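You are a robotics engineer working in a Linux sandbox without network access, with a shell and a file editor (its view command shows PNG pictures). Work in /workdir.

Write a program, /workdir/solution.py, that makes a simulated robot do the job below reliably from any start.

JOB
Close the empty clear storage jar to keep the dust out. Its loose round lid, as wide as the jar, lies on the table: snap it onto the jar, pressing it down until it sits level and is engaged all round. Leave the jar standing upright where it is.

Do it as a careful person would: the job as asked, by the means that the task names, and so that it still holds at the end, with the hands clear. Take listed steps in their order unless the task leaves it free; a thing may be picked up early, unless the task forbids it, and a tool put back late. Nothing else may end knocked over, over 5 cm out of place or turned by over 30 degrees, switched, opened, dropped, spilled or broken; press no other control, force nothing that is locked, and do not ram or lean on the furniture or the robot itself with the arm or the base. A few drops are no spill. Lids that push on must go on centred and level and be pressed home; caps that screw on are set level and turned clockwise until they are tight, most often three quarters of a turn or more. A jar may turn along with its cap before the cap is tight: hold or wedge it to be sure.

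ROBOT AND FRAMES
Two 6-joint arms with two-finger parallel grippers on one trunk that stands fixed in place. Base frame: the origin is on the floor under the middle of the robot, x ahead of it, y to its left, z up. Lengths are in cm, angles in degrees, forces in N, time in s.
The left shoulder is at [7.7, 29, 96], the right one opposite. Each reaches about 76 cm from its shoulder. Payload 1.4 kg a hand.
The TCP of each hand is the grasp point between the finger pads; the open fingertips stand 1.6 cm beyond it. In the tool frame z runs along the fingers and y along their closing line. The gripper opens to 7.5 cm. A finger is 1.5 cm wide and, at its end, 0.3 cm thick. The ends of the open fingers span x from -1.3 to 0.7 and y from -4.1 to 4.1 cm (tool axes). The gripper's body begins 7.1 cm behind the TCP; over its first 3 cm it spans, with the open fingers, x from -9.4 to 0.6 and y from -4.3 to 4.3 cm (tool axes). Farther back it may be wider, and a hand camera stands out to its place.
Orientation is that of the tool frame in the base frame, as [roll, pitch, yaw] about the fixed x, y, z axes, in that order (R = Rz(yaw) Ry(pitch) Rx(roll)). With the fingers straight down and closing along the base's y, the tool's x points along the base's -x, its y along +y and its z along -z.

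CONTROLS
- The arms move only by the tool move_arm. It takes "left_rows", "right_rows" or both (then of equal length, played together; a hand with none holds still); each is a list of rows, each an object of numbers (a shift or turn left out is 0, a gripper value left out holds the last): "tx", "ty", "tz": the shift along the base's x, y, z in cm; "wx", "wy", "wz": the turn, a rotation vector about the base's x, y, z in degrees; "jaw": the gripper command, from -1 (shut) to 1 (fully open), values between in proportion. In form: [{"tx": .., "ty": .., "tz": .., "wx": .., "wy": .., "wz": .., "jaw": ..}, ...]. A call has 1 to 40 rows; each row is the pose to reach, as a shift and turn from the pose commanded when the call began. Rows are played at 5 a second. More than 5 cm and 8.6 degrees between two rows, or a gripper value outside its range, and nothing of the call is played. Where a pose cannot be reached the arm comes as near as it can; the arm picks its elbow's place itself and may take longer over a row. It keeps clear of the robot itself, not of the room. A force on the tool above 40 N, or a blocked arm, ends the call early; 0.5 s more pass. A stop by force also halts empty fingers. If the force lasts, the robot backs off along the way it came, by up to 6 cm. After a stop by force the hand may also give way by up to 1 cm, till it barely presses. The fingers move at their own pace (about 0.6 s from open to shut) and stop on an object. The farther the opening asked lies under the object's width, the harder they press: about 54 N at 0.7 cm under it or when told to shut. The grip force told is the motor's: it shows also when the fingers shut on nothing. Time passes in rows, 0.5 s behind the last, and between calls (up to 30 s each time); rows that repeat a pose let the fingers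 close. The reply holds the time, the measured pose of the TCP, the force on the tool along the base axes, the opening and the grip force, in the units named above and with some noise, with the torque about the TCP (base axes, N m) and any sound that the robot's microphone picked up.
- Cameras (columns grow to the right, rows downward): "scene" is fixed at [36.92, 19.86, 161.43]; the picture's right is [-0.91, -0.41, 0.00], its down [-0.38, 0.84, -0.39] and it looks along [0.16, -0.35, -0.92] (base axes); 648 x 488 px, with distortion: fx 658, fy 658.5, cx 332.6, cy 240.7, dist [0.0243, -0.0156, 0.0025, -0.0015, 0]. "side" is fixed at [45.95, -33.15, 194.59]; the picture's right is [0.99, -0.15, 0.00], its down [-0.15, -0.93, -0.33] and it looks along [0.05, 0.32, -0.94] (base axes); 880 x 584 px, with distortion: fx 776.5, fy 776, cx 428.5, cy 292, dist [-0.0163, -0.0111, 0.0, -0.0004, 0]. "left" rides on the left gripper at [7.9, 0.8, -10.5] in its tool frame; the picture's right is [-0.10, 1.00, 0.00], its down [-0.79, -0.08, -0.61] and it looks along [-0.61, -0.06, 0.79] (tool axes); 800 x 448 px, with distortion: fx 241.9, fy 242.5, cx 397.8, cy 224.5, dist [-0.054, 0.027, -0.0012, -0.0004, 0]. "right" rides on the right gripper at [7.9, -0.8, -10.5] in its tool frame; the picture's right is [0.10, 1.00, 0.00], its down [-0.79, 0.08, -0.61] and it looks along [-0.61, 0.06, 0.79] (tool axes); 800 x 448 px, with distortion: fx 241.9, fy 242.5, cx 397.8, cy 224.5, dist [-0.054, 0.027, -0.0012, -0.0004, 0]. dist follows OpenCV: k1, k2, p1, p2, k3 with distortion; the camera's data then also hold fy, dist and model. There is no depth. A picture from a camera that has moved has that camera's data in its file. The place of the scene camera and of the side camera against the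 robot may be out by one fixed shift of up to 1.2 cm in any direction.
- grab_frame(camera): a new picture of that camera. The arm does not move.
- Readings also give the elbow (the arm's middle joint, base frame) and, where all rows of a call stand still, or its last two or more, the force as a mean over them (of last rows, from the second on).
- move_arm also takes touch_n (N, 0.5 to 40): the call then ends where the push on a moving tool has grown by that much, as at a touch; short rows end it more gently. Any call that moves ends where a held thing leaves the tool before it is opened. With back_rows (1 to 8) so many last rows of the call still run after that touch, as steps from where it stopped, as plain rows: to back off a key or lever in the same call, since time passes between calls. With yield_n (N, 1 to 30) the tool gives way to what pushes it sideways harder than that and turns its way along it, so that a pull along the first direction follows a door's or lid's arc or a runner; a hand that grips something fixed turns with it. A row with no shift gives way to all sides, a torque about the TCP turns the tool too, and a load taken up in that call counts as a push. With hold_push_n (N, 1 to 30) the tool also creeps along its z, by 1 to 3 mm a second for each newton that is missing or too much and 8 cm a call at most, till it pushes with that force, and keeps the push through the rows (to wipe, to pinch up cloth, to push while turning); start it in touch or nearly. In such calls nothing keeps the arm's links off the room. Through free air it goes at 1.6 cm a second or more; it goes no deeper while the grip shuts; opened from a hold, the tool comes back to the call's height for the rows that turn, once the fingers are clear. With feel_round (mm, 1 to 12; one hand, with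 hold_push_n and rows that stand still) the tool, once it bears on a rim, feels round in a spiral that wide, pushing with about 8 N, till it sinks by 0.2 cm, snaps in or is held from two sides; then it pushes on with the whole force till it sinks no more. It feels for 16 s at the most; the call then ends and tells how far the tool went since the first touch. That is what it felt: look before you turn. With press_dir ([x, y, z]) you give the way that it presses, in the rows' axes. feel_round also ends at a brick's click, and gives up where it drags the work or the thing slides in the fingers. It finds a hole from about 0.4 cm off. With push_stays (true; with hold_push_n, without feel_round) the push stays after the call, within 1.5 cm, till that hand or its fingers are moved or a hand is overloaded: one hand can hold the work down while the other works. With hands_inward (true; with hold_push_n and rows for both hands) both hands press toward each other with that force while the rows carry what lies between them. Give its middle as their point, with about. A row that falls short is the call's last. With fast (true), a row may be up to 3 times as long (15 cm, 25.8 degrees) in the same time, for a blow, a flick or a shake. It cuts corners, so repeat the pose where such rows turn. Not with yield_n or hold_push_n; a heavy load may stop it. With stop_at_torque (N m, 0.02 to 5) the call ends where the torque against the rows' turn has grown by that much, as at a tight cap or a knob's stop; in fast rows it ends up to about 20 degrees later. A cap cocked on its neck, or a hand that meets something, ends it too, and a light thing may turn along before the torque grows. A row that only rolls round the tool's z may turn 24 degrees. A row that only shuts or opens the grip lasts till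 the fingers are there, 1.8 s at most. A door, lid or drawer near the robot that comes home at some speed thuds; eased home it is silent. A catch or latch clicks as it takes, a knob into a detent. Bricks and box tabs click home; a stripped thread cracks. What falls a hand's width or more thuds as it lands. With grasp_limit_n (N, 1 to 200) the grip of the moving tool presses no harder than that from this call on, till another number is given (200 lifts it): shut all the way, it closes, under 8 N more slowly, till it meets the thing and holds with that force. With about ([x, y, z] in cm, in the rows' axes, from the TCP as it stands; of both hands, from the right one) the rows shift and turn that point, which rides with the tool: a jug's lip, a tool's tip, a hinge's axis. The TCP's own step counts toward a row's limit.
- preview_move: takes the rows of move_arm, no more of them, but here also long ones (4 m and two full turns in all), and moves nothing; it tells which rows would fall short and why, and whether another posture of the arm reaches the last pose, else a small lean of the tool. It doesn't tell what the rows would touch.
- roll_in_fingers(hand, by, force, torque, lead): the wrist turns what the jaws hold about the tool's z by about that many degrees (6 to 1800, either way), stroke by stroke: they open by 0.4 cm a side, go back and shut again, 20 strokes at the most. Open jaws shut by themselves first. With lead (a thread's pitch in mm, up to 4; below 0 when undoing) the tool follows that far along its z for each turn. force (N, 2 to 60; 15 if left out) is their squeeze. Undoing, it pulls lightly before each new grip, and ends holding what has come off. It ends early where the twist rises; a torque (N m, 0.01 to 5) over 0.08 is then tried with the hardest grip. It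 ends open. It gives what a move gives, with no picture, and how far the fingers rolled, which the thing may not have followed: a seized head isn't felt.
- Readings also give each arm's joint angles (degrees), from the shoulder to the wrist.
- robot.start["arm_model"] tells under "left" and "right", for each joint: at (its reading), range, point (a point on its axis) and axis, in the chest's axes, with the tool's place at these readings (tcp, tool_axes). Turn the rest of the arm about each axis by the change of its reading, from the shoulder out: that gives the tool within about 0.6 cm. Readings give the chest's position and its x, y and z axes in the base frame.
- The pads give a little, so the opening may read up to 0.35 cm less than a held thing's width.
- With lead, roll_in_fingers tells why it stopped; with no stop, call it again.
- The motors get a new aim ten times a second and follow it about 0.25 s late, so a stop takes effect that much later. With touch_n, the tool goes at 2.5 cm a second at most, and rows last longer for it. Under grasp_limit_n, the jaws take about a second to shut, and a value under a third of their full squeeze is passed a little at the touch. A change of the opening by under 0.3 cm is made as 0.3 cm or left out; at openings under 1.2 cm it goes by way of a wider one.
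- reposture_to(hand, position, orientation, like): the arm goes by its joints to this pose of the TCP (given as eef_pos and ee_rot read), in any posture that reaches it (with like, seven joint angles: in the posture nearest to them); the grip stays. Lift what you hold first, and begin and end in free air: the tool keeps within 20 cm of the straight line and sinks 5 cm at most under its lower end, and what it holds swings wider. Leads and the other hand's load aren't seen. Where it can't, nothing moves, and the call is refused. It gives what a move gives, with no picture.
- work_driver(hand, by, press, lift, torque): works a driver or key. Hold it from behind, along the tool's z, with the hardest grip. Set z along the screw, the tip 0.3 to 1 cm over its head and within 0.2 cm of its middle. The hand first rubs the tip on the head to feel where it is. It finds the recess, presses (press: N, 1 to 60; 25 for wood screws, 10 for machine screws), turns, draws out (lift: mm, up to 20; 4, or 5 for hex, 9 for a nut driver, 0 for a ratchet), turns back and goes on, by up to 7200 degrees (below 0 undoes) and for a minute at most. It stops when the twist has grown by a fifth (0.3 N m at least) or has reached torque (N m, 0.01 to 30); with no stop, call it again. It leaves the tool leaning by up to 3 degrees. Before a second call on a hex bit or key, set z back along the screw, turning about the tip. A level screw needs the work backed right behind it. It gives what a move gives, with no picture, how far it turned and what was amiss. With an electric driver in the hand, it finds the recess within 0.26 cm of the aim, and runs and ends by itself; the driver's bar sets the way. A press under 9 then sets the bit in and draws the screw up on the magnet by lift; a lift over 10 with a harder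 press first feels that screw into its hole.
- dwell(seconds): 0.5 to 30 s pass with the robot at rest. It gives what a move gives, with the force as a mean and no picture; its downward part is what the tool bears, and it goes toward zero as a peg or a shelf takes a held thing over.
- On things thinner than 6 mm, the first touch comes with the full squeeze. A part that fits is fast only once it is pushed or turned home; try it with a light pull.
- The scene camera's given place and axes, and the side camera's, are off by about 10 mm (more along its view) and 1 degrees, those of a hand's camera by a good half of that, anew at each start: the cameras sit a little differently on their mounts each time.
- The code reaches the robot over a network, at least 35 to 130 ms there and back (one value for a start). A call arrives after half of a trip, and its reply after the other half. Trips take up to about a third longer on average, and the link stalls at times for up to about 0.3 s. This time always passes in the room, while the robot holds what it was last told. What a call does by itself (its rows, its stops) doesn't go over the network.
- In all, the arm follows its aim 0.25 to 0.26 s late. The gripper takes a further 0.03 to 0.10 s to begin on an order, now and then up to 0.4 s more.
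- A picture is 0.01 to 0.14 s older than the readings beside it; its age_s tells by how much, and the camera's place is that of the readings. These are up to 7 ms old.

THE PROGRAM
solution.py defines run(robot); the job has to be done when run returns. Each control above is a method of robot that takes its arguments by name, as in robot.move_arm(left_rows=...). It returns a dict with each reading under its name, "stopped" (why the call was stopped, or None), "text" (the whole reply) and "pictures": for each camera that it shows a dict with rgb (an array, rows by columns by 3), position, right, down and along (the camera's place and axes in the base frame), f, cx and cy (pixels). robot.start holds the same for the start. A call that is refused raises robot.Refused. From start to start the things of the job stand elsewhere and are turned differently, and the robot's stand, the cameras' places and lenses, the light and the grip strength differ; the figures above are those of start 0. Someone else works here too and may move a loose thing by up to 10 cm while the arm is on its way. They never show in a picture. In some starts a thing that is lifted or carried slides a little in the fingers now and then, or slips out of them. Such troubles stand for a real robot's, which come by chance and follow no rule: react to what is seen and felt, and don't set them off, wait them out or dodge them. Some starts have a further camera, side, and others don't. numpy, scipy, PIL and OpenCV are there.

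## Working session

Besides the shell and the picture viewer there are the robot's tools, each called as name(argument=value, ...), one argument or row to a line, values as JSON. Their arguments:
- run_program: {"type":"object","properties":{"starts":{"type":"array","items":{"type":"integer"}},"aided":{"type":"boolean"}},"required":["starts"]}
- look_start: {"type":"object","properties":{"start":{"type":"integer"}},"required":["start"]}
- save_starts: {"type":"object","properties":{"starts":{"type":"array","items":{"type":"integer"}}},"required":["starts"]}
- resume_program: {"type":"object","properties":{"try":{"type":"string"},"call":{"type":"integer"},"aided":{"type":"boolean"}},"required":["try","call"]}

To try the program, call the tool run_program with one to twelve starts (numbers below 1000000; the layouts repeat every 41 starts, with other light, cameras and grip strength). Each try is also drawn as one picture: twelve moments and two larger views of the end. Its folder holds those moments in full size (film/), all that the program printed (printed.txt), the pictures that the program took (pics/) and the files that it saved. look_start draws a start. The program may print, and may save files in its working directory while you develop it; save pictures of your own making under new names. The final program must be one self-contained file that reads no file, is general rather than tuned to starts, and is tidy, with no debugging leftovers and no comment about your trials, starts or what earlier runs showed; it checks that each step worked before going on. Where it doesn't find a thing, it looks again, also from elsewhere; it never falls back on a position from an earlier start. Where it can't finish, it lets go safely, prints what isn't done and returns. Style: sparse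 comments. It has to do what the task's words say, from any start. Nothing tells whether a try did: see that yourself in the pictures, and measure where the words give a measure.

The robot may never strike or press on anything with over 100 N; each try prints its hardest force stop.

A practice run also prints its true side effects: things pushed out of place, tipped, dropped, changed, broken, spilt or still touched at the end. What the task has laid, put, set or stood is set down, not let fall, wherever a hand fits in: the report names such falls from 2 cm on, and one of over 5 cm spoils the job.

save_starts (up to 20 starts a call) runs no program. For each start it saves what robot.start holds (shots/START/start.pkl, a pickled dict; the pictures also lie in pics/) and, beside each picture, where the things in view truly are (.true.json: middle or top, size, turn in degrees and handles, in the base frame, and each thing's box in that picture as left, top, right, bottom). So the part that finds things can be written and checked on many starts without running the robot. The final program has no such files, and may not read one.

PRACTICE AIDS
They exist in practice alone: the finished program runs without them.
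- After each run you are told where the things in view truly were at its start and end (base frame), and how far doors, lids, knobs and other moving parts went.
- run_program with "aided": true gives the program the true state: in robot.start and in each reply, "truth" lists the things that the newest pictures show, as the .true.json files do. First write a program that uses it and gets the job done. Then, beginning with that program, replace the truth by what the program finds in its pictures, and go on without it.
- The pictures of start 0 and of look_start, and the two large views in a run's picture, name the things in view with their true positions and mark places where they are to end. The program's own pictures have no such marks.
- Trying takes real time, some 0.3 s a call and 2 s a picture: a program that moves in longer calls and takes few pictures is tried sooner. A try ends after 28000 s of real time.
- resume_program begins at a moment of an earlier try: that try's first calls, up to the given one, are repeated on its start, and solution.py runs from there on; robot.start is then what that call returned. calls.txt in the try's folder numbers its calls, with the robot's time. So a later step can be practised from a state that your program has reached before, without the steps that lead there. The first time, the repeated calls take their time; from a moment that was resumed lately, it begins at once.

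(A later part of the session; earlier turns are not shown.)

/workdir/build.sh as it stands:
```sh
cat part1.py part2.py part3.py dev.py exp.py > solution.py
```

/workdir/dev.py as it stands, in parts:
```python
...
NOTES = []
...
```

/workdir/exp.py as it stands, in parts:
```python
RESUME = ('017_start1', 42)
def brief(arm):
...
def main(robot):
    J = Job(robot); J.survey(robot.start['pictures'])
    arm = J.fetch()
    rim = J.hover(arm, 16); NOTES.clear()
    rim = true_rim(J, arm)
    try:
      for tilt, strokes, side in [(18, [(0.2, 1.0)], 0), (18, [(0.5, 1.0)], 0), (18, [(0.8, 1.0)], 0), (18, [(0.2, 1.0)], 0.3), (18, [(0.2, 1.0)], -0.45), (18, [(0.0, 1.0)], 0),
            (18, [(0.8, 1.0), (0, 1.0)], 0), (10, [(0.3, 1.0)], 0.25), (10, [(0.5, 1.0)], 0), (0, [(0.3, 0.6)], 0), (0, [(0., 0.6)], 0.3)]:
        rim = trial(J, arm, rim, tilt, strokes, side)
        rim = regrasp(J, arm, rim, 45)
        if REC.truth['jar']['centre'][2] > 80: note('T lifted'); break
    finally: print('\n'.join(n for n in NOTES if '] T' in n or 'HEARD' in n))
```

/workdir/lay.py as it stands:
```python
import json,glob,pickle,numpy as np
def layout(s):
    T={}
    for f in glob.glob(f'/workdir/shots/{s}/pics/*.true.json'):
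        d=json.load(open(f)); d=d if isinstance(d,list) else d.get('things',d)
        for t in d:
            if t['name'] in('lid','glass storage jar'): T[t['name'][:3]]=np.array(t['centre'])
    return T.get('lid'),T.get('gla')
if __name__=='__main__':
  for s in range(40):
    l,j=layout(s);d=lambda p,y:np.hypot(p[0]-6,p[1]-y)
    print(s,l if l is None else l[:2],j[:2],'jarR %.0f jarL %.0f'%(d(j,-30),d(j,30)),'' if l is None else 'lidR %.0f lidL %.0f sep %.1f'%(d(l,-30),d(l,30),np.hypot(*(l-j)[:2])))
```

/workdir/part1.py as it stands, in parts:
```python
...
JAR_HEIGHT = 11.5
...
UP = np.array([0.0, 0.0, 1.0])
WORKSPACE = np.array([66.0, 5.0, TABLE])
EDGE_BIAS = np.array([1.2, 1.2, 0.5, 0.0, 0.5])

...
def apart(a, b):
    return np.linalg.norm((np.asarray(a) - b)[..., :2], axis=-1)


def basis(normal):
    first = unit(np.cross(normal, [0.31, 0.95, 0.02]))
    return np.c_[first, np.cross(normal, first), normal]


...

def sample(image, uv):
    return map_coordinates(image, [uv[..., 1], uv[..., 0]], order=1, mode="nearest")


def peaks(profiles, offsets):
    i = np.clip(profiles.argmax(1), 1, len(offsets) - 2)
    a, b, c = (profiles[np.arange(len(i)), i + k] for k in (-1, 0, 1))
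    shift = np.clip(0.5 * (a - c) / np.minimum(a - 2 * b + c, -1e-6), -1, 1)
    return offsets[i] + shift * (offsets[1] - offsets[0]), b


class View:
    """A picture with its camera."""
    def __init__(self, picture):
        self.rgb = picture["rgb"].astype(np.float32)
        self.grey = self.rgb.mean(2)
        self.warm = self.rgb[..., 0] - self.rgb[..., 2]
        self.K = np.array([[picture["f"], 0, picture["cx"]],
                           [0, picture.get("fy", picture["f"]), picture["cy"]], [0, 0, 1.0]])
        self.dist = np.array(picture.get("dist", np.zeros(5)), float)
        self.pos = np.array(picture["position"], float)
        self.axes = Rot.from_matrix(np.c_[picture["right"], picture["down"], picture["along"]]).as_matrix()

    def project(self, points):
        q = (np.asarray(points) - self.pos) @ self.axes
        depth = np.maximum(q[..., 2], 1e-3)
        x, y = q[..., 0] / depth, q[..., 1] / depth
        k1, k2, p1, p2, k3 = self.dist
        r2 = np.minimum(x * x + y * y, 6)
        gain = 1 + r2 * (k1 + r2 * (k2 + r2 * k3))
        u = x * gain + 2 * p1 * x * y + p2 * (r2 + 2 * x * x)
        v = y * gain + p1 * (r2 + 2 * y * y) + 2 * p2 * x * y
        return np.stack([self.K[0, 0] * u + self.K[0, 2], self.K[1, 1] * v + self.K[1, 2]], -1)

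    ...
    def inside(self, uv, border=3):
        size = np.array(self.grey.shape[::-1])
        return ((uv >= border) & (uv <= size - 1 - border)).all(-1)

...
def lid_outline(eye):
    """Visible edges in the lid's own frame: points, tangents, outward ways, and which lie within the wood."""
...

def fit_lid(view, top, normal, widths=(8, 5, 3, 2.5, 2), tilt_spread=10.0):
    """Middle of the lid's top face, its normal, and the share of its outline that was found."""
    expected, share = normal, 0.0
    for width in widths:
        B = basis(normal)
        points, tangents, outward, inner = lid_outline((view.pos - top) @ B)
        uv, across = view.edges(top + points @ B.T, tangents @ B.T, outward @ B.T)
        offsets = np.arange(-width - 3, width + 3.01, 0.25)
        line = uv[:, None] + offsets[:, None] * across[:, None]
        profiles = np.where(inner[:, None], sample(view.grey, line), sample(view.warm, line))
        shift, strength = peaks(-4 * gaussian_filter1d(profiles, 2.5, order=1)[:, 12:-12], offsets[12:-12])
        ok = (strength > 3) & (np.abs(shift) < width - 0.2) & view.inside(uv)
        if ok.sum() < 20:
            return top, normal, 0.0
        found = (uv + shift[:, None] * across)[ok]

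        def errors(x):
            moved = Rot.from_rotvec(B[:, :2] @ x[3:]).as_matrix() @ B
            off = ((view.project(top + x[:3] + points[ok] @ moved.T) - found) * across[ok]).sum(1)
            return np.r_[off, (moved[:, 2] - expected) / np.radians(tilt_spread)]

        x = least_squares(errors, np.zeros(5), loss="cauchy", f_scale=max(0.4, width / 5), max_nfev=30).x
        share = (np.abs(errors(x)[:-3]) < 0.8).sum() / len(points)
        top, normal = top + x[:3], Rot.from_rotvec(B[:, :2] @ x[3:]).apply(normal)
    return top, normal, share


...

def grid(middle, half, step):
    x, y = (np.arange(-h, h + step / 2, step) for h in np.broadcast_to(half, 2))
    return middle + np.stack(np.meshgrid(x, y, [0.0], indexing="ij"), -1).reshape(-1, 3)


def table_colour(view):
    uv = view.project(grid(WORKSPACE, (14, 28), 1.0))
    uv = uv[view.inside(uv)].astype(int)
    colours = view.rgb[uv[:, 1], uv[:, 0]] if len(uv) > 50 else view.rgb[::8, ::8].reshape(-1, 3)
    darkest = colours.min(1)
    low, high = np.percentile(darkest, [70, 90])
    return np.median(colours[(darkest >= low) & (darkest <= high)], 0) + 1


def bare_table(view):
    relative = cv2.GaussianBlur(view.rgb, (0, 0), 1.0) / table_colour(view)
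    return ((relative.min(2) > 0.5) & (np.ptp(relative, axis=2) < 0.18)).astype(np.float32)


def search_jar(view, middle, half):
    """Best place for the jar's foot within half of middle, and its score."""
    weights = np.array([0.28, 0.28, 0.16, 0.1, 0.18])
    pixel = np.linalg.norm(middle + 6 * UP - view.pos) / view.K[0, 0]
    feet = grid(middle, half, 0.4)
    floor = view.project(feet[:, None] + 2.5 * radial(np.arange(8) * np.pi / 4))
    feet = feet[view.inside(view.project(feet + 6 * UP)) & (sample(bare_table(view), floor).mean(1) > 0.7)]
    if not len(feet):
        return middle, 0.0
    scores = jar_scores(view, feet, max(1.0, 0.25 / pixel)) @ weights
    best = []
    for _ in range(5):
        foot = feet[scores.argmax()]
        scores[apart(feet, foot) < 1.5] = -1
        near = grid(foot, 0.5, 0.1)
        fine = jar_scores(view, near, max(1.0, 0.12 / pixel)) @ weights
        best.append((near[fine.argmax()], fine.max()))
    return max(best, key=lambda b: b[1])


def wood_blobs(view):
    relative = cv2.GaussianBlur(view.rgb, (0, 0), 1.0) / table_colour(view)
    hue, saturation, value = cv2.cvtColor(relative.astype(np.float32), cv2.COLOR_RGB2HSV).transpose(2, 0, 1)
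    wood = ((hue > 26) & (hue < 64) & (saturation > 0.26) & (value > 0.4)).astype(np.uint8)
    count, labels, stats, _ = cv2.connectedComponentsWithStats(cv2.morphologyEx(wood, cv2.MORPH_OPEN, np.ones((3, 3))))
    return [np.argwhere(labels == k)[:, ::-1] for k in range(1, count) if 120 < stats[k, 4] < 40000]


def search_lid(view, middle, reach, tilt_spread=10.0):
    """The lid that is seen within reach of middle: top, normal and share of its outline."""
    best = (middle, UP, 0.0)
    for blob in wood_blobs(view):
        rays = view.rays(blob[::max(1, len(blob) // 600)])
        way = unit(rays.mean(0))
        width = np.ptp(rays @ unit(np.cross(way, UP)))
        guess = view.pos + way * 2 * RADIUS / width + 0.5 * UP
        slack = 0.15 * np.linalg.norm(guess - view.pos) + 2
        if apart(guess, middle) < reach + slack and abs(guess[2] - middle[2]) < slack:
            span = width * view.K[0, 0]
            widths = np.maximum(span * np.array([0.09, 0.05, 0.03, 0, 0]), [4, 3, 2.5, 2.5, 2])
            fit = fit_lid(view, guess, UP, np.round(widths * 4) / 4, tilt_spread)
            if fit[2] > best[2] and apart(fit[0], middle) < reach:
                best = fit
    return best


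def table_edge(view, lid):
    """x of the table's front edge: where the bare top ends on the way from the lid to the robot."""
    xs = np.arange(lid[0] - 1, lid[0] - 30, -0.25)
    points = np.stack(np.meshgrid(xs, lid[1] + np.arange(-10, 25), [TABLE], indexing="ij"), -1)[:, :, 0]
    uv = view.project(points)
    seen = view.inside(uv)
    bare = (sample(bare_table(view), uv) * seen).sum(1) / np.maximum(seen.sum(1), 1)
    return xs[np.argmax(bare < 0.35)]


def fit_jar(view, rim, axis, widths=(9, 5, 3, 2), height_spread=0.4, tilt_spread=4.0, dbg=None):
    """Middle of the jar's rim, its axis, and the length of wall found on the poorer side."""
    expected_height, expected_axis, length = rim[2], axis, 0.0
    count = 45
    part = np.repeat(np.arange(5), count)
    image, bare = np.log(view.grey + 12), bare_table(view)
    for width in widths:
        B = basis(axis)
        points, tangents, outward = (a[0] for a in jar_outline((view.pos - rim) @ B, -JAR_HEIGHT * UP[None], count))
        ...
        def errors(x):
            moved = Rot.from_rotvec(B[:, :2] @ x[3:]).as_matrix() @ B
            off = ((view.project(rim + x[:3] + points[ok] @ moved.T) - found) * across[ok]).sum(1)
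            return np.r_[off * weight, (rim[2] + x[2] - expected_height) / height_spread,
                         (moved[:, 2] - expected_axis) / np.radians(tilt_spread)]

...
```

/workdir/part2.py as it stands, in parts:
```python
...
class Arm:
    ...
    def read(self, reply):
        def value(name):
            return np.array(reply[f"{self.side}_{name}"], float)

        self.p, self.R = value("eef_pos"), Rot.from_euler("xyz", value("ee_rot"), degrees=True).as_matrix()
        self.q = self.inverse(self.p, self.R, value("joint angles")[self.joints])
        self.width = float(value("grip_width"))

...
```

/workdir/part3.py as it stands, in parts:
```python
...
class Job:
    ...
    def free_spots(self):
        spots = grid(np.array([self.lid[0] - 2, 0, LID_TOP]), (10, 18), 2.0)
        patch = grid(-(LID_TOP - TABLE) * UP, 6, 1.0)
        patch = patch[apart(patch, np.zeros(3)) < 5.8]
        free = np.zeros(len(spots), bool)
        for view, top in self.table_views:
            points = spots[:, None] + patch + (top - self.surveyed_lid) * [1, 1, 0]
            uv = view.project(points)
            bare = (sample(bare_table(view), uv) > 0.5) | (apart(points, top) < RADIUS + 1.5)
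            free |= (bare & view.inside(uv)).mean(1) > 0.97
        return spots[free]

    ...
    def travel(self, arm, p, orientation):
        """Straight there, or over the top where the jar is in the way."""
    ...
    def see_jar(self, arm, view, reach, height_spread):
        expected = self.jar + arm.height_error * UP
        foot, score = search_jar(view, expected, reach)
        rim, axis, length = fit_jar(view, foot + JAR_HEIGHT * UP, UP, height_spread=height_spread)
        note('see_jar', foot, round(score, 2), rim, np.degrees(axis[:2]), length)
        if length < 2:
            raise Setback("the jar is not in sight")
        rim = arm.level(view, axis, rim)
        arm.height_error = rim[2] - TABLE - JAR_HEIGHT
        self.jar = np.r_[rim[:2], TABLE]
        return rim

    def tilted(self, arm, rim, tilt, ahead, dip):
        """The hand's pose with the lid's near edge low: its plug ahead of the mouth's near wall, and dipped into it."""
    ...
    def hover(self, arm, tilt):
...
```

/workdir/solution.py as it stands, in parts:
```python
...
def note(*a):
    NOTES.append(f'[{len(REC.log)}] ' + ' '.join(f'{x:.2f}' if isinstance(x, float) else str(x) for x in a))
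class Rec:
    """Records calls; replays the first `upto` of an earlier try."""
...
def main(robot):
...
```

View /workdir/m.png

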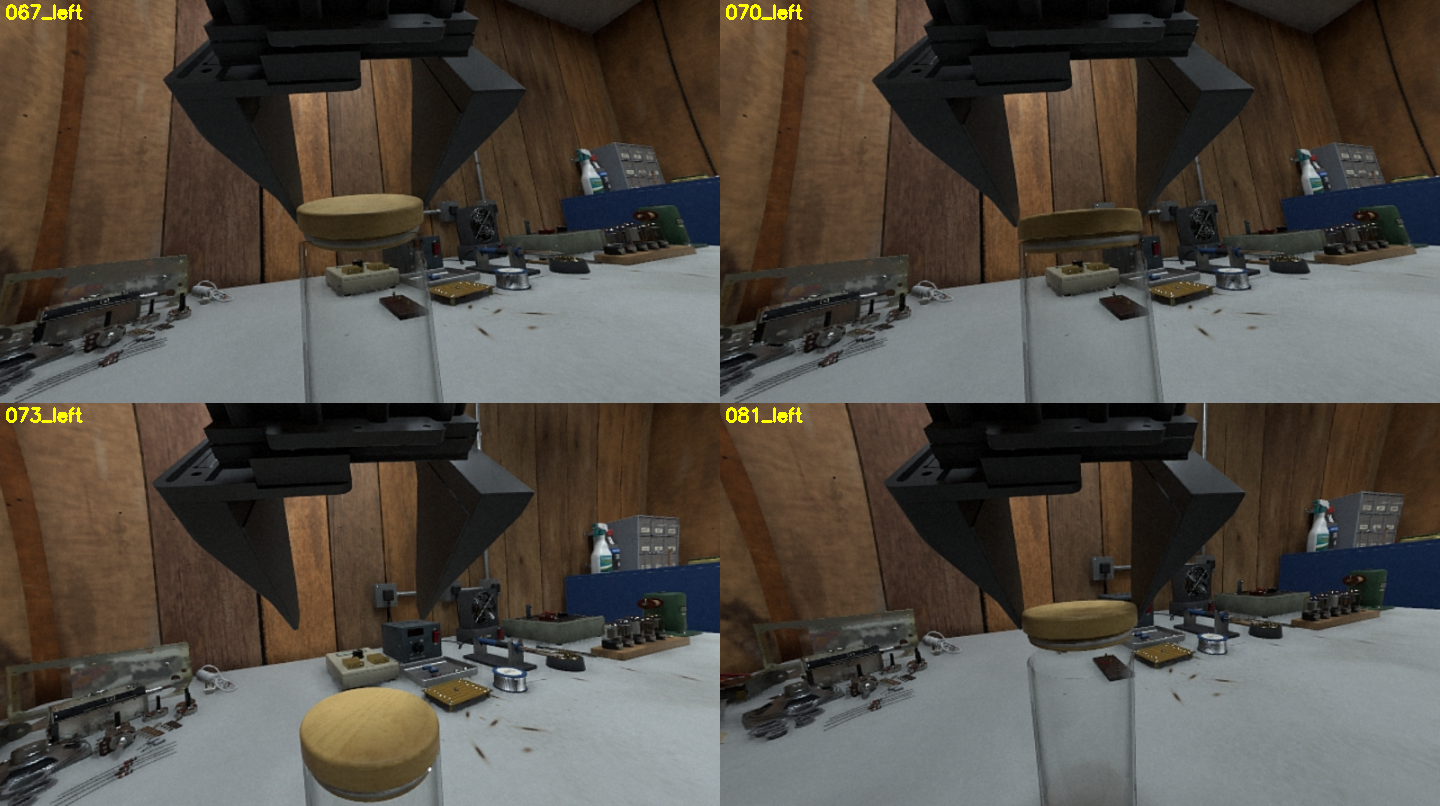

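```bash
cd /workdir; python3 - <<'E'
s=open('part1.py').read()
s=s.replace("""        self.warm = self.rgb[..., 0] - self.rgb[..., 2]
""","")
s=s.replace("""
    def project(self, points):""","""        self.table = self.table_colour()
        balanced = self.rgb * (self.table.mean() / self.table)
        self.yellow = balanced @ np.array([-0.7, 1.7, -1], np.float32)
        self.relative = cv2.GaussianBlur(self.rgb, (0, 0), 1.0) / self.table
        self.bare = ((self.relative.min(2) > 0.5) & (np.ptp(self.relative, axis=2) < 0.18)).astype(np.float32)

    def table_colour(self):
        uv = self.project(grid(WORKSPACE + [6, 0, 0], (16, 28), 1.0))
        uv = uv[self.inside(uv)].astype(int)
        colours = self.rgb[uv[:, 1], uv[:, 0]] if len(uv) > 50 else self.rgb[::8, ::8].reshape(-1, 3)
        darkest = colours.min(1)
        low, high = np.percentile(darkest, [70, 90])
        return np.median(colours[(darkest >= low) & (darkest <= high)], 0) + 1

    def project(self, points):""",1)
i=s.index("def table_colour(view)");j=s.index("def search_jar");s=s[:i]+s[j:]
i=s.index("def table_edge");j=s.index("def fit_jar");s=s[:i]+s[j:]
s=s.replace("view.warm","view.yellow").replace("bare_table(view)","view.bare")
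s=s.replace("""    relative = cv2.GaussianBlur(view.rgb, (0, 0), 1.0) / table_colour(view)
    hue, saturation, value = cv2.cvtColor(relative.astype(np.float32), cv2.COLOR_RGB2HSV)""","""    hue, saturation, value = cv2.cvtColor(view.relative, cv2.COLOR_RGB2HSV)""")
s=s.replace("(strength > 3)","(strength > 2)")
g=s[s.index("def grid("):s.index("def search_jar")];s=s.replace(g,"");s=s.replace("def sample(",g+"def sample(")
open('part1.py','w').write(s)
s=open('part3.py').read();open('part3.py','w').write(s.replace("bare_table(view)","view.bare"))
E
cat > t13.py <<'E'
import pickle,sys
from part1 import *
np.set_printoptions(precision=2,suppress=True,linewidth=200)
ims=[]
for run,calls in(('019_start1',(36,43,48,52,65)),('017_start33',(32,34,36)),('017_start3',(15,17,19))):
    st,log=pickle.load(open(f'runs/{run}/log.pkl','rb'))
    R=Rot.from_euler('xyz',st['left_ee_rot'],degrees=True).as_matrix();v0=View(st['pictures']['left']);m=R.T@(v0.pos-st['left_eef_pos']),R.T@v0.axes
    for c in calls:
        v=View(log[c-1][2]['pictures']['left']);v.pos,v.axes=m
        t,n,sh=search_lid(v,np.array([0,0,.5]),5) if 0 else fit_lid(v,np.array([.4,0,.4]),np.array([-.7,0,-.71]),widths=(20,14,8,5,3,2.5,2))
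        print(run,c,t,n,round(sh,2),v.table)
        if c in(48,65,19,34): ims.append(np.clip(128+3*v.yellow,0,255).astype(np.uint8)[::-1,::-1][150:350,250:570])
cv2.imwrite('m.png',np.hstack(ims))
E
python3 t13.py
```

```text
019_start1 36 [ 0.71  0.15 -0.27] [-0.59  0.09 -0.8 ] 0.31 [131. 137. 138.]
019_start1 43 [ 0.45  0.19 -0.75] [-0.7  -0.01 -0.71] 0.56 [146. 154. 156.]
019_start1 48 [ 0.5   0.16 -0.84] [-0.7  -0.   -0.71] 0.6 [139. 146. 148.]
019_start1 52 [ 0.47  0.14 -0.78] [-0.7  -0.01 -0.71] 0.58 [139. 146. 148.]
019_start1 65 [0.09 0.1  0.76] [-0.59 -0.02 -0.8 ] 0.32 [136. 144. 146.]
017_start33 32 [ 1.11  0.13 -0.81] [-0.74  0.03 -0.66] 0.42 [140. 144. 143.]
017_start33 34 [ 0.47 -0.33  0.14] [-0.72  0.01 -0.69] 0.53 [149. 155. 154.]
017_start33 36 [ 0.63 -0.28 -0.19] [-0.73  0.01 -0.68] 0.51 [108.  86.  68.]
017_start3 15 [ 0.22 -0.72  1.79] [-0.78 -0.03 -0.62] 0.38 [124.  132.  132.5]
017_start3 17 [ 1.26 -0.13  0.41] [-0.75 -0.01 -0.66] 0.67 [128. 137. 138.]
017_start3 19 [-1.42 -0.26  4.  ] [-0.8   0.   -0.59] 0.57 [124. 132. 133.]
```

View /workdir/m.png

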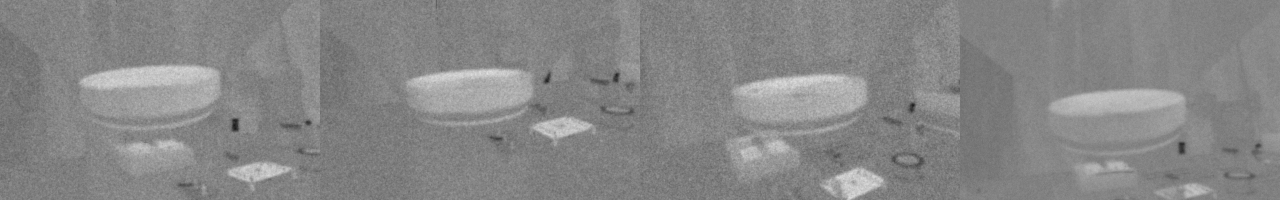

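```bash
cd /workdir; python3 - <<'E'
s=open('part1.py').read()
i=s.index("    def table_colour");j=s.index("    def project")
s=s[:i]+'''    def table_colour(self):
        points = grid(WORKSPACE + [6, 0, 0], (16, 28), 1.0)
        uv = self.project(points)
        uv = uv[self.inside(uv) & ((points - self.pos) @ self.axes[:, 2] > 3)].astype(int)
        colours = self.rgb[uv[:, 1], uv[:, 0]] if len(uv) > 50 else self.rgb[::8, ::8].reshape(-1, 3)
        darkest = colours.min(1)
        low, high = np.percentile(darkest, [75, 92])
        return np.median(colours[(darkest >= low) & (darkest <= high)], 0) + 1

'''+s[j:]
s=s.replace('''def peaks(''','''def slopes(image, uv, across, offsets, half_length=2):
    """The image's slope along lines across an outline, each averaged over a short piece of the outline."""
    line = uv[:, None] + offsets[:, None] * across[:, None]
    along = (across[:, ::-1] * [1, -1])[:, None]
    profiles = np.mean([sample(image, line + k * along) for k in range(-half_length, half_length + 1)], 0)
    return gaussian_filter1d(profiles, 3.0, order=1) / (offsets[1] - offsets[0])


def peaks(''')
i=s.index("        line = uv[:, None] + offsets[:, None] * across[:, None]\n        profiles = np.where(inner");j=s.index("        ok = (strength > 2)")
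s=s[:i]+'''        paler, darker = (-slopes(image, uv, across, offsets) for image in (view.yellow, view.grey))
        outer = paler + np.minimum(0.4 * np.abs(darker), 1.5 * np.maximum(paler, 0))
        shift, strength = peaks(np.where(inner[:, None], darker, outer)[:, 12:-12], offsets[12:-12])
'''+s[j:]
open('part1.py','w').write(s)
E
cat > replay.py <<'E'
# replay.py run [upto]: runs solution.py on the logged replies and prints its notes
import sys,pickle,types
import solution as S
run=sys.argv[1];st,log=pickle.load(open(f'runs/{run}/log.pkl','rb'))
S.REC=S.Rec(types.SimpleNamespace(),run,int(sys.argv[2]) if len(sys.argv)>2 else len(log))
try: S.main(S.REC)
except Exception as e: S.note('END',repr(e))
print('\n'.join(n[:190] for n in S.NOTES))
E
python3 t13.py; sh build.sh;  python3 replay.py 019_start1 | grep 'held \|see_lid'
```

```text
019_start1 36 [ 0.57  0.12 -0.43] [-0.61  0.02 -0.78] 0.35 [133. 139. 141.]
019_start1 43 [ 0.45  0.15 -0.72] [-0.69 -0.01 -0.72] 0.73 [147. 155. 157.]
019_start1 48 [ 0.41  0.13 -0.69] [-0.69 -0.01 -0.72] 0.72 [140. 147. 150.]
019_start1 52 [ 0.45  0.15 -0.72] [-0.69 -0.01 -0.72] 0.7 [140. 147. 149.]
019_start1 65 [0.13 0.18 0.37] [-0.64 -0.   -0.76] 0.41 [137. 145. 147.]
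017_start33 32 [ 0.42 -0.34  0.23] [-0.72  0.01 -0.69] 0.56 [141. 145. 144.]
017_start33 34 [ 0.47 -0.35  0.14] [-0.72  0.01 -0.69] 0.66 [149. 155. 154.]
017_start33 36 [ 0.54 -0.32 -0.  ] [-0.73  0.01 -0.68] 0.72 [114.  97.  86.]
017_start3 15 [-0.37 -1.13  2.66] [-0.78 -0.04 -0.62] 0.4 [125. 133. 134.]
017_start3 17 [ 1.29 -0.1   0.35] [-0.75 -0.01 -0.66] 0.77 [128. 137. 138.]
017_start3 19 [-1.35 -0.27  3.9 ] [-0.8   0.   -0.59] 0.71 [124. 133. 133.]
[3] see_lid right [66.25 -8.93 75.9 ] [-0.06 -0.07  1.  ] 0.84
[5] see_lid right [64.6  -9.75 76.24] [ 0.02 -0.    1.  ] 0.89
[7] see_lid right [64.62 -9.68 76.37] [-0. -0.  1.] 0.88
[9] see_lid right [64.61 -9.7  76.42] [0. 0. 1.] 0.87
```

```bash
cd /workdir; python3 - <<'E'
s=open('part1.py').read()
s=s.replace("""        darkest = colours.min(1)
        low, high = np.percentile(darkest, [75, 92])
""","""        neutral = np.ptp(colours, axis=1) < 0.25 * colours.max(1)
        colours = colours[neutral] if neutral.sum() > 20 else colours
        darkest = colours.min(1)
        low, high = np.percentile(darkest, [70, 92])
""")
s=s.replace("""        share = (np.abs(errors(x)[:-3]) < 0.8).sum() / len(points)
""","""        gap = max(2, 0.17 * view.K[0, 0] / np.linalg.norm(top - view.pos))
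        within, beyond = (sample(view.soft_yellow, found + k * gap * across[ok]) for k in (-1, 1))
        clean = inner[ok] | (beyond < 0.7 * within)
        share = (clean & (np.abs(errors(x)[:-3]) < 0.9)).sum() / len(points)
""")
s=s.replace("""        self.relative =""","""        self.soft_yellow = cv2.GaussianBlur(self.yellow, (0, 0), 1.2)
        self.relative =""")
open('part1.py','w').write(s)
E
python3 t13.py; python3 - <<'E'
import pickle
from part1 import *
from lay import layout
for cam in('scene','side','right'):
    o=[]
    for s in range(40):
        st=pickle.load(open(f'/workdir/shots/{s}/start.pkl','rb'))
        if cam not in st['pictures']: continue
        v=View(st['pictures'][cam]);c,n,sh=search_lid(v,WORKSPACE+[0,0,1.8],40,2 if cam!='right' else 10)
        o.append(f'{s}:{sh:.2f}'+('' if abs(c[0]-64)<10 and abs(c[1]+10)<9 else '!'))
    print(cam,' '.join(o))
E
```

```text
019_start1 36 [ 0.55  0.1  -0.38] [-0.61  0.02 -0.79] 0.4 [136. 143. 145.]
019_start1 43 [ 0.45  0.15 -0.72] [-0.69 -0.01 -0.72] 0.76 [147. 155. 157.]
019_start1 48 [ 0.43  0.13 -0.72] [-0.7  -0.   -0.71] 0.73 [139. 147. 149.]
019_start1 52 [ 0.45  0.15 -0.72] [-0.69 -0.01 -0.72] 0.71 [139. 147. 149.]
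019_start1 65 [0.13 0.18 0.37] [-0.64 -0.   -0.76] 0.44 [137. 145. 147.]
017_start33 32 [ 0.42 -0.34  0.22] [-0.72  0.01 -0.69] 0.59 [140. 145. 144.]
017_start33 34 [ 0.47 -0.35  0.14] [-0.72  0.01 -0.69] 0.7 [149. 155. 154.]
017_start33 36 [ 0.54 -0.32 -0.01] [-0.73  0.01 -0.68] 0.75 [139. 143. 143.]
017_start3 15 [-0.37 -1.13  2.66] [-0.78 -0.04 -0.62] 0.41 [125. 133. 134.]
017_start3 17 [ 1.29 -0.1   0.35] [-0.75 -0.01 -0.66] 0.82 [128. 137. 138.]
017_start3 19 [-1.14 -0.32  3.53] [-0.81  0.   -0.58] 0.69 [124. 132. 133.]
scene 0:0.78 1:0.70 2:0.75 3:0.79 4:0.64 5:0.72 6:1.00 7:0.73 8:0.70 9:0.69 10:0.99 11:1.00 12:0.70 13:1.00 14:0.78 15:0.98 16:0.70 17:0.75 18:0.69 19:0.69 20:0.68 21:0.78 22:0.78 23:0.69 24:0.77 25:0.66 26:0.93 27:0.65 28:0.70 29:0.63 30:0.00! 31:0.75 32:0.82 33:0.77 34:0.69 35:0.76 36:0.69 37:0.95 38:0.73 39:1.00
side 0:0.92 1:0.80 2:0.82 3:0.75 4:0.82 5:0.77 6:0.80 7:0.75 8:0.57 9:0.99 12:1.00 13:1.00 14:1.00 15:0.99 16:1.00 17:1.00 18:1.00 19:1.00 20:0.74 21:0.16 22:0.80 23:0.89 24:0.76 25:1.00 26:0.75 27:1.00 28:0.82 29:0.89 30:1.00 31:0.96 32:1.00 33:0.92 34:1.00 35:0.85 36:0.98 37:0.87 38:1.00 39:0.82
right 0:0.71 1:0.70 2:0.71 3:0.82 4:0.71 5:0.70 6:0.69 7:0.80 8:0.76 9:0.75 10:0.70 11:0.69 12:0.72 13:0.79 14:0.74 15:0.73 16:0.77 17:0.78 18:0.85 19:0.74 20:0.81 21:0.71 22:0.69 23:0.66 24:0.79 25:0.69! 26:0.71 27:0.69 28:0.60 29:0.73 30:0.84 31:0.71 32:0.70 33:0.71 34:0.86 35:0.72 36:0.68 37:0.70 38:0.68 39:0.72
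```

```bash
cd /workdir; cat > t13.py <<'E'
import pickle,sys
from part1 import *
np.set_printoptions(precision=2,suppress=True,linewidth=200)
ims=[]
def draw(v,t,n,flip=True):
    B=basis(n);P=lid_outline((v.pos-t)@B)[0];uv=v.project(t+P@B.T);c=uv.mean(0);w=int(np.ptp(uv[:,0])*1.3);k=380/w
    M=np.array([[k,0,190-k*c[0]],[0,k,150-k*c[1]]]);im=cv2.warpAffine(np.clip(v.rgb[...,::-1]*1.3,0,255).astype(np.uint8),M,(380,300),flags=cv2.INTER_CUBIC)
    for u in uv: cv2.circle(im,tuple(map(int,M@np.r_[u,1]+.5)),1,(0,0,255),-1)
    ims.append(im[::-1,::-1] if flip else im)
for run,calls in(('019_start1',(36,48,65)),('017_start3',(15,19))):
    st,log=pickle.load(open(f'runs/{run}/log.pkl','rb'))
    R=Rot.from_euler('xyz',st['left_ee_rot'],degrees=True).as_matrix();v0=View(st['pictures']['left']);m=R.T@(v0.pos-st['left_eef_pos']),R.T@v0.axes
    for c in calls:
        v=View(log[c-1][2]['pictures']['left']);v.pos,v.axes=m
        t,n,sh=fit_lid(v,np.array([.4,0,.4]),np.array([-.7,0,-.71]),widths=(20,14,8,5,3,2.5,2))
        print(run,c,t,n,round(sh,2));draw(v,t,n)
for s,cam in((4,'scene'),(1,'right'),(25,'right')):
    v=View(pickle.load(open(f'/workdir/shots/{s}/start.pkl','rb'))['pictures'][cam]);c,n,sh=search_lid(v,WORKSPACE+[0,0,1.8],40,2 if cam!='right' else 10);draw(v,c,n,cam=='right')
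cv2.imwrite('m.png',np.vstack([np.hstack(ims[:4]),np.hstack(ims[4:8])]))
E
python3 t13.py
```

```text
019_start1 36 [ 0.55  0.1  -0.38] [-0.61  0.02 -0.79] 0.4
019_start1 48 [ 0.43  0.13 -0.72] [-0.7  -0.   -0.71] 0.73
019_start1 65 [0.13 0.18 0.37] [-0.64 -0.   -0.76] 0.44
017_start3 15 [-0.37 -1.13  2.66] [-0.78 -0.04 -0.62] 0.41
017_start3 19 [-1.14 -0.32  3.53] [-0.81  0.   -0.58] 0.69
```

View /workdir/m.png

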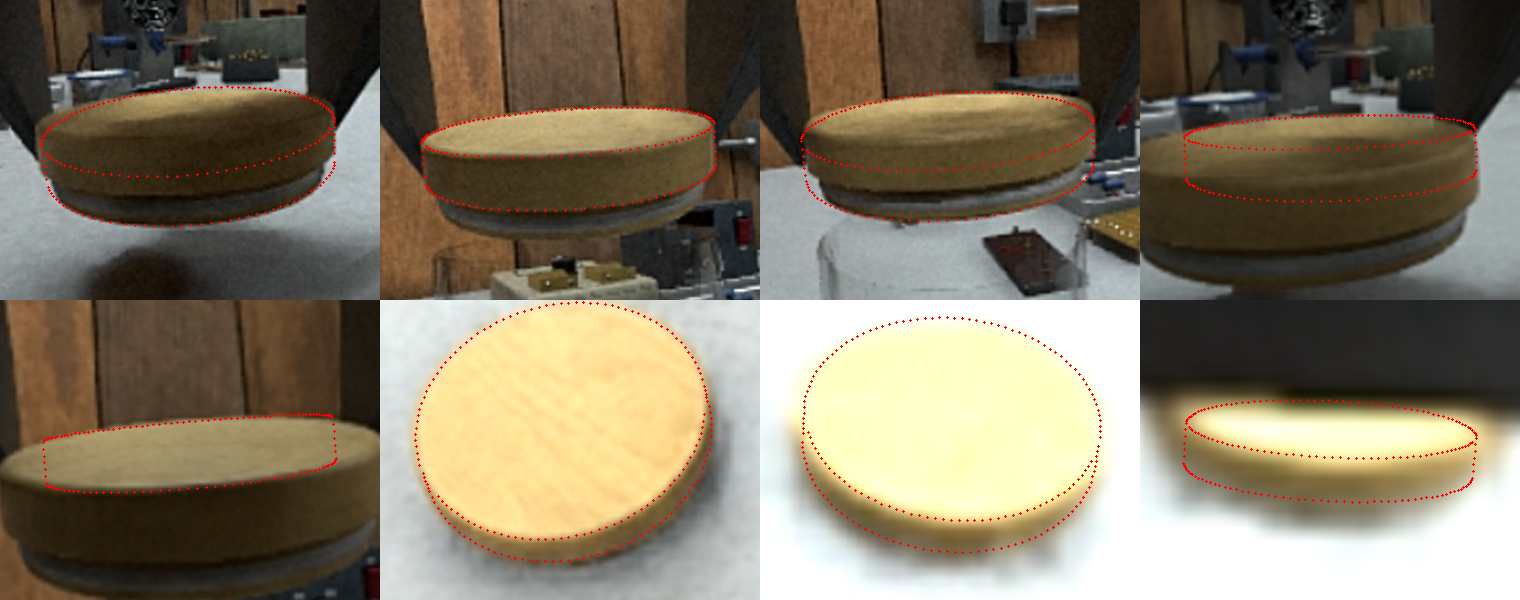

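```bash
cd /workdir; python3 - <<'E'
s=open('part1.py').read()
s=s.replace("""        self.soft_yellow = cv2.GaussianBlur(self.yellow, (0, 0), 1.2)
""","""        self.wood = cv2.GaussianBlur(self.yellow / (self.grey + 20), (0, 0), 1.0)
""")
i=s.index("        paler, darker =");j=s.index("        if ok.sum() < 20:")
s=s[:i]+'''        if width > 3:
            gain = np.clip(sample(view.wood, uv[:, None] + offsets[:, None] * across[:, None]) - WOOD, -0.1, 0.07)
            shift = offsets[gain.cumsum(1).argmax(1)]
            ok = ~inner
        else:
            paler, darker = (-slopes(image, uv, across, offsets) for image in (view.yellow, view.grey))
            outer = paler + np.minimum(0.4 * np.abs(darker), 1.5 * np.maximum(paler, 0))
            shift, strength = peaks(np.where(inner[:, None], darker, outer)[:, 12:-12], offsets[12:-12])
            ok = strength > 1.5
        ok &= (np.abs(shift) < width - 0.2) & view.inside(uv)
'''+s[j:]
s=s.replace("view.soft_yellow","view.wood").replace("clean = inner[ok] | (beyond < 0.7 * within)","clean = inner[ok] | (beyond < 0.8 * within)")
s=s.replace("EDGE_BIAS =","WOOD = 0.15\nEDGE_BIAS =")
s=s.replace("widths=(8, 5, 3, 2.5, 2), tilt","widths=(12, 8, 5, 3, 2.5, 2), tilt")
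s=s.replace("widths = np.maximum(span * np.array([0.09, 0.05, 0.03, 0, 0]), [4, 3, 2.5, 2.5, 2])","widths = np.maximum(span * np.array([0.14, 0.08, 0.04, 0, 0, 0]), [6, 4, 3.5, 3, 2.5, 2])")
s=s.replace("if fit[2] > best[2] and apart(fit[0], middle) < reach:","if fit[2] > best[2] and apart(fit[0], middle) < reach and abs(fit[0][2] - middle[2]) < slack:")
i=s.index("    hue, saturation, value");j=s.index("    count, labels, stats")
s=s[:i]+"    wood = ((view.wood > WOOD) & (view.relative.max(2) > 0.25)).astype(np.uint8)\n"+s[j:]
open('part1.py','w').write(s)
E
sed -i 's/((4,.scene.),(1,.right.),(25,.right.))/((4,"scene"),(1,"right"),(28,"right"))/' t13.py; python3 t13.py; cat > t14.py <<'E'
import pickle
from part1 import *
from lay import layout
for cam in('scene','side','right'):
    o=[]
    for s in range(40):
        st=pickle.load(open(f'/workdir/shots/{s}/start.pkl','rb'))
        if cam not in st['pictures']: continue
        v=View(st['pictures'][cam]);c,n,sh=search_lid(v,WORKSPACE+[0,0,1.8],40,2 if cam!='right' else 10)
        o.append(f'{s}:{sh:.2f}'+('' if abs(c[0]-64)<10 and abs(c[1]+10)<9 else '!'))
    print(cam,' '.join(o))
E
python3 t14.py
```

```text
019_start1 36 [-2.98 -1.36  4.65] [-0.55 -0.21 -0.81] 0.26
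019_start1 48 [-0.79 -0.63  1.27] [-0.62  0.03 -0.78] 0.35
019_start1 65 [-0.22  0.12  0.42] [-0.7  -0.01 -0.71] 0.71
017_start3 15 [ 1.32 -0.07  0.38] [-0.74  0.   -0.67] 0.73
017_start3 19 [-1.77 -0.07  4.56] [-0.8   0.01 -0.6 ] 0.51
scene 0:0.78 1:0.70 2:0.75 3:0.79 4:0.64 5:0.71 6:1.00 7:0.73 8:0.70 9:0.67 10:0.99 11:1.00 12:0.70 13:0.78 14:0.78 15:0.77 16:0.67 17:0.75 18:0.69 19:0.69 20:0.48 21:0.77 22:0.78 23:0.69 24:0.77 25:0.67 26:0.78 27:0.48 28:0.70 29:0.65 30:0.45 31:0.75 32:0.81 33:0.77 34:0.66 35:0.76 36:0.70 37:0.95 38:0.73 39:1.00
side 0:1.00 1:0.80 2:0.82 3:0.75 4:0.82 5:0.77 6:0.79 7:0.75 8:0.58 9:0.99 12:1.00 13:1.00 14:1.00 15:0.99 16:0.00! 17:1.00 18:1.00 19:1.00 20:0.74 21:0.47 22:0.80 23:0.88 24:0.74 25:1.00 26:0.75 27:1.00 28:0.82 29:0.89 30:0.76 31:0.93 32:1.00 33:0.92 34:1.00 35:0.85 36:0.63 37:0.87 38:0.00! 39:0.82
right 0:0.96! 1:0.70 2:0.71 3:0.82 4:0.71 5:0.70 6:0.69 7:0.80 8:0.76 9:0.75 10:0.70 11:0.69 12:0.72 13:0.79 14:0.74 15:0.73 16:0.76 17:0.78 18:0.85 19:0.74 20:0.81 21:0.71 22:0.69 23:0.66 24:0.79 25:0.00! 26:0.70 27:0.69 28:0.55 29:0.73 30:0.84 31:0.71 32:0.70 33:0.70 34:0.86 35:0.72 36:0.68 37:0.70 38:0.69 39:0.72
```

View /workdir/m.png

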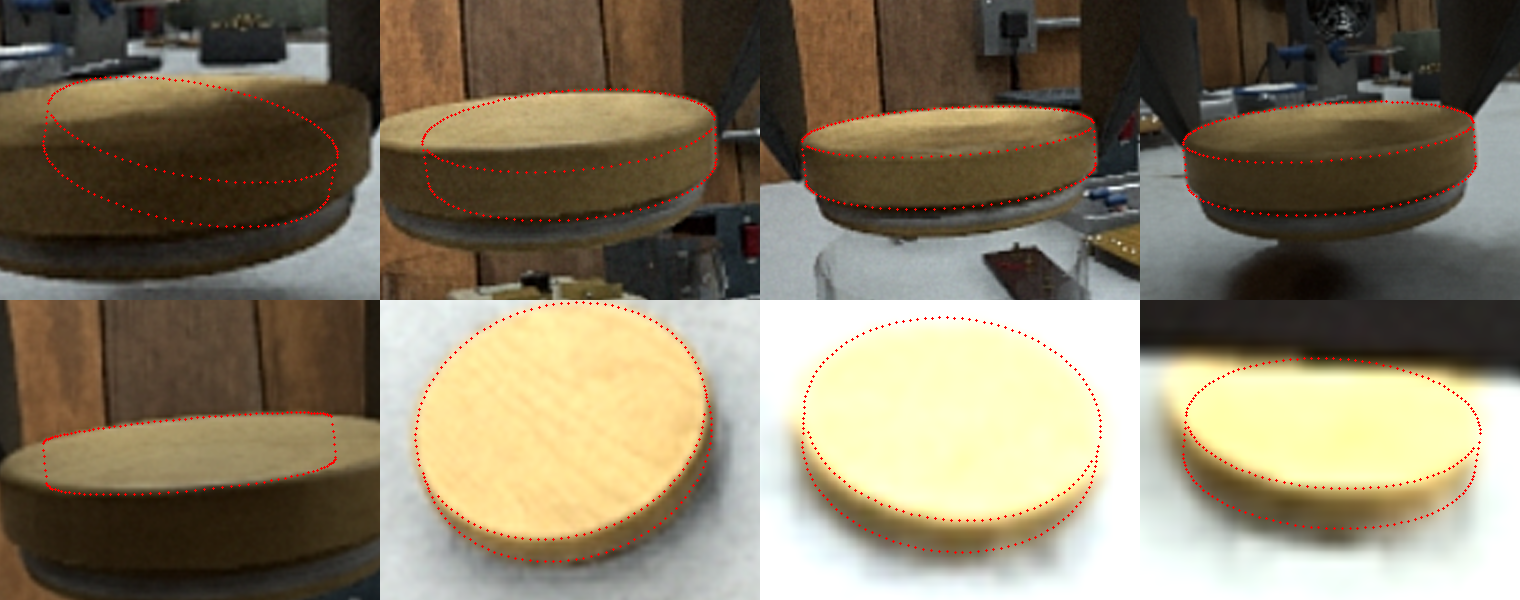

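```bash
cd /workdir; cat > t15.py <<'E'
import pickle,sys
from part1 import *
ims=[]
for run,c in(('019_start1',36),('019_start1',48),('017_start3',19),('017_start33',32)):
    st,log=pickle.load(open(f'runs/{run}/log.pkl','rb'));v=View(log[c-1][2]['pictures']['left'])
    w=v.wood[::-1,::-1];print(run,c,(100*w[205:300:4,400]).round().astype(int))
    ims.append(cv2.applyColorMap(np.clip(w*640,0,255).astype(np.uint8),cv2.COLORMAP_JET)[150:350,250:570])
ims=[np.hstack(ims)];r=[]
for s,cam in((16,'side'),(38,'side'),(0,'right'),(20,'scene')):
    v=View(pickle.load(open(f'/workdir/shots/{s}/start.pkl','rb'))['pictures'][cam]);r.append(cv2.resize(cv2.applyColorMap(np.clip(v.wood*640,0,255).astype(np.uint8),cv2.COLORMAP_JET),(320,220),interpolation=cv2.INTER_AREA))
cv2.imwrite('m.png',np.vstack(ims+[np.hstack(r)]))
E
python3 t15.py
```

```text
019_start1 36 [ 2 -1  3 15 17 16 16 15 14 14 19 12 16 17 14  9  3  1 16  0  1  1  0  1]
019_start1 48 [-1 -1  1 11 16 15 16 15 13 18 18 19 20 19 17 17  7  3 14  5  3  0 10 20]
017_start3 19 [ 1  3  2  1  1  1  1  1  3 12 16 16 13 14 11 12 11 14 15 15 16 16  6  3]
017_start33 32 [  1  -4 -31 -24   0   4  16  18  17  15  13  17  17  16  15  17  15  11
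   4   6   3   0  -1   1]
```

View /workdir/m.png

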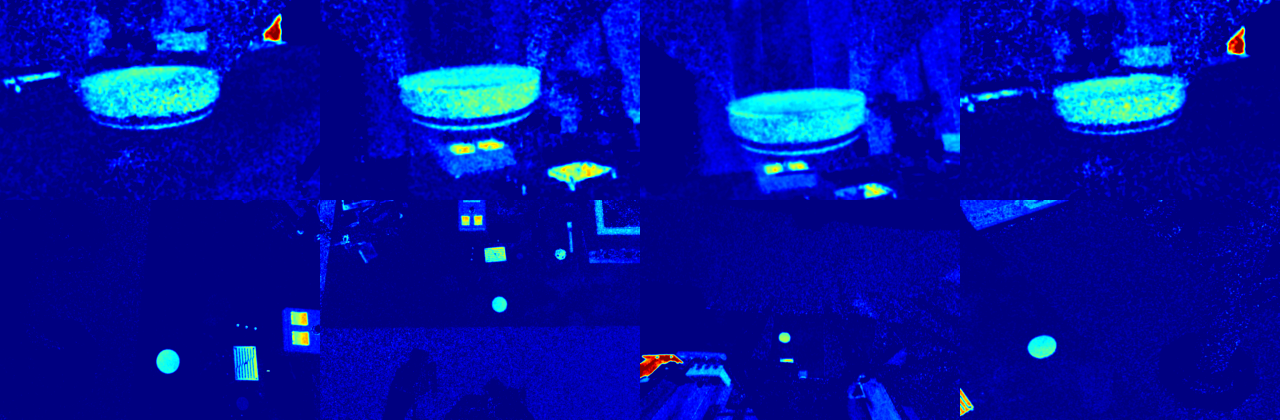

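```bash
cd /workdir; sed -i 's/^WOOD = 0.15/WOOD = 0.085/; s/- WOOD, -0.1, 0.07)/- WOOD, -0.07, 0.05)/; s/(view.relative.max(2) > 0.25)).astype/(view.relative[..., 0] > np.maximum(0.22, view.relative[..., 1]))).astype/' part1.py; python3 t13.py; python3 t14.py
python3 - <<'E'
s=open('/workdir/part3.py').read()
s=s.replace("""        rim, axis, length = fit_jar(view, foot + JAR_HEIGHT * UP, UP, height_spread=height_spread)""","""        rim, axis, length = fit_jar(view, foot + JAR_HEIGHT * UP, UP, height_spread=height_spread, tilt_spread=1.0)""")
open('/workdir/part3.py','w').write(s)
s=open('/workdir/exp.py').read()
s=s.replace("RESUME = ('017_start1', 42)","RESUME = ()").replace("""    rim = J.hover(arm, 16); NOTES.clear()
""","""    J.travel(arm, *J.tilted(arm, J.jar + (11.5 + arm.height_error) * UP, 16, 0, -4)[:2]); NOTES.clear()
""")
open('/workdir/exp.py','w').write(s)
E
sh build.sh
```

```text
019_start1 36 [ 0.38  0.14 -0.62] [-0.69 -0.01 -0.72] 0.56
019_start1 48 [ 0.42  0.12 -0.7 ] [-0.69 -0.01 -0.72] 0.72
019_start1 65 [-0.21  0.12  0.4 ] [-0.7  -0.01 -0.71] 0.71
017_start3 15 [ 1.32 -0.07  0.38] [-0.74  0.   -0.67] 0.72
017_start3 19 [ 1.25 -0.12  0.43] [-0.75 -0.01 -0.66] 0.71
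scene 0:0.78 1:0.70 2:0.75 3:0.80 4:0.64 5:0.72 6:1.00 7:0.73 8:0.70 9:0.69 10:0.99 11:1.00 12:0.70 13:0.78 14:0.78 15:0.98 16:0.70 17:0.75 18:0.69 19:0.69 20:0.68 21:0.78 22:0.78 23:0.69 24:0.76 25:0.66 26:0.91 27:0.65 28:0.70 29:0.65 30:0.45 31:0.75 32:0.82 33:0.77 34:0.69 35:0.76 36:0.69 37:0.95 38:0.73 39:1.00
side 0:0.92 1:0.80 2:0.82 3:0.75 4:0.82 5:0.77 6:0.79 7:0.75 8:0.57 9:0.99 12:1.00 13:1.00 14:1.00 15:0.99 16:1.00 17:1.00 18:1.00 19:1.00 20:0.74 21:0.38 22:0.80 23:0.88 24:0.74 25:1.00 26:0.75 27:1.00 28:0.82 29:0.89 30:0.76 31:0.97 32:1.00 33:0.92 34:1.00 35:0.85 36:0.98 37:0.87 38:1.00 39:0.82
right 0:0.98 1:0.70 2:0.71 3:0.82 4:0.71 5:0.70 6:0.69 7:0.80 8:0.76 9:0.75 10:0.70 11:0.69 12:0.72 13:0.79 14:0.74 15:0.73 16:0.76 17:0.78 18:0.85 19:0.74 20:0.81 21:0.71 22:0.69 23:0.66 24:0.79 25:0.00! 26:0.71 27:0.69 28:0.61 29:0.73 30:0.84 31:0.71 32:0.70 33:0.70 34:0.86 35:0.72 36:0.68 37:0.70 38:0.69 39:0.72
```

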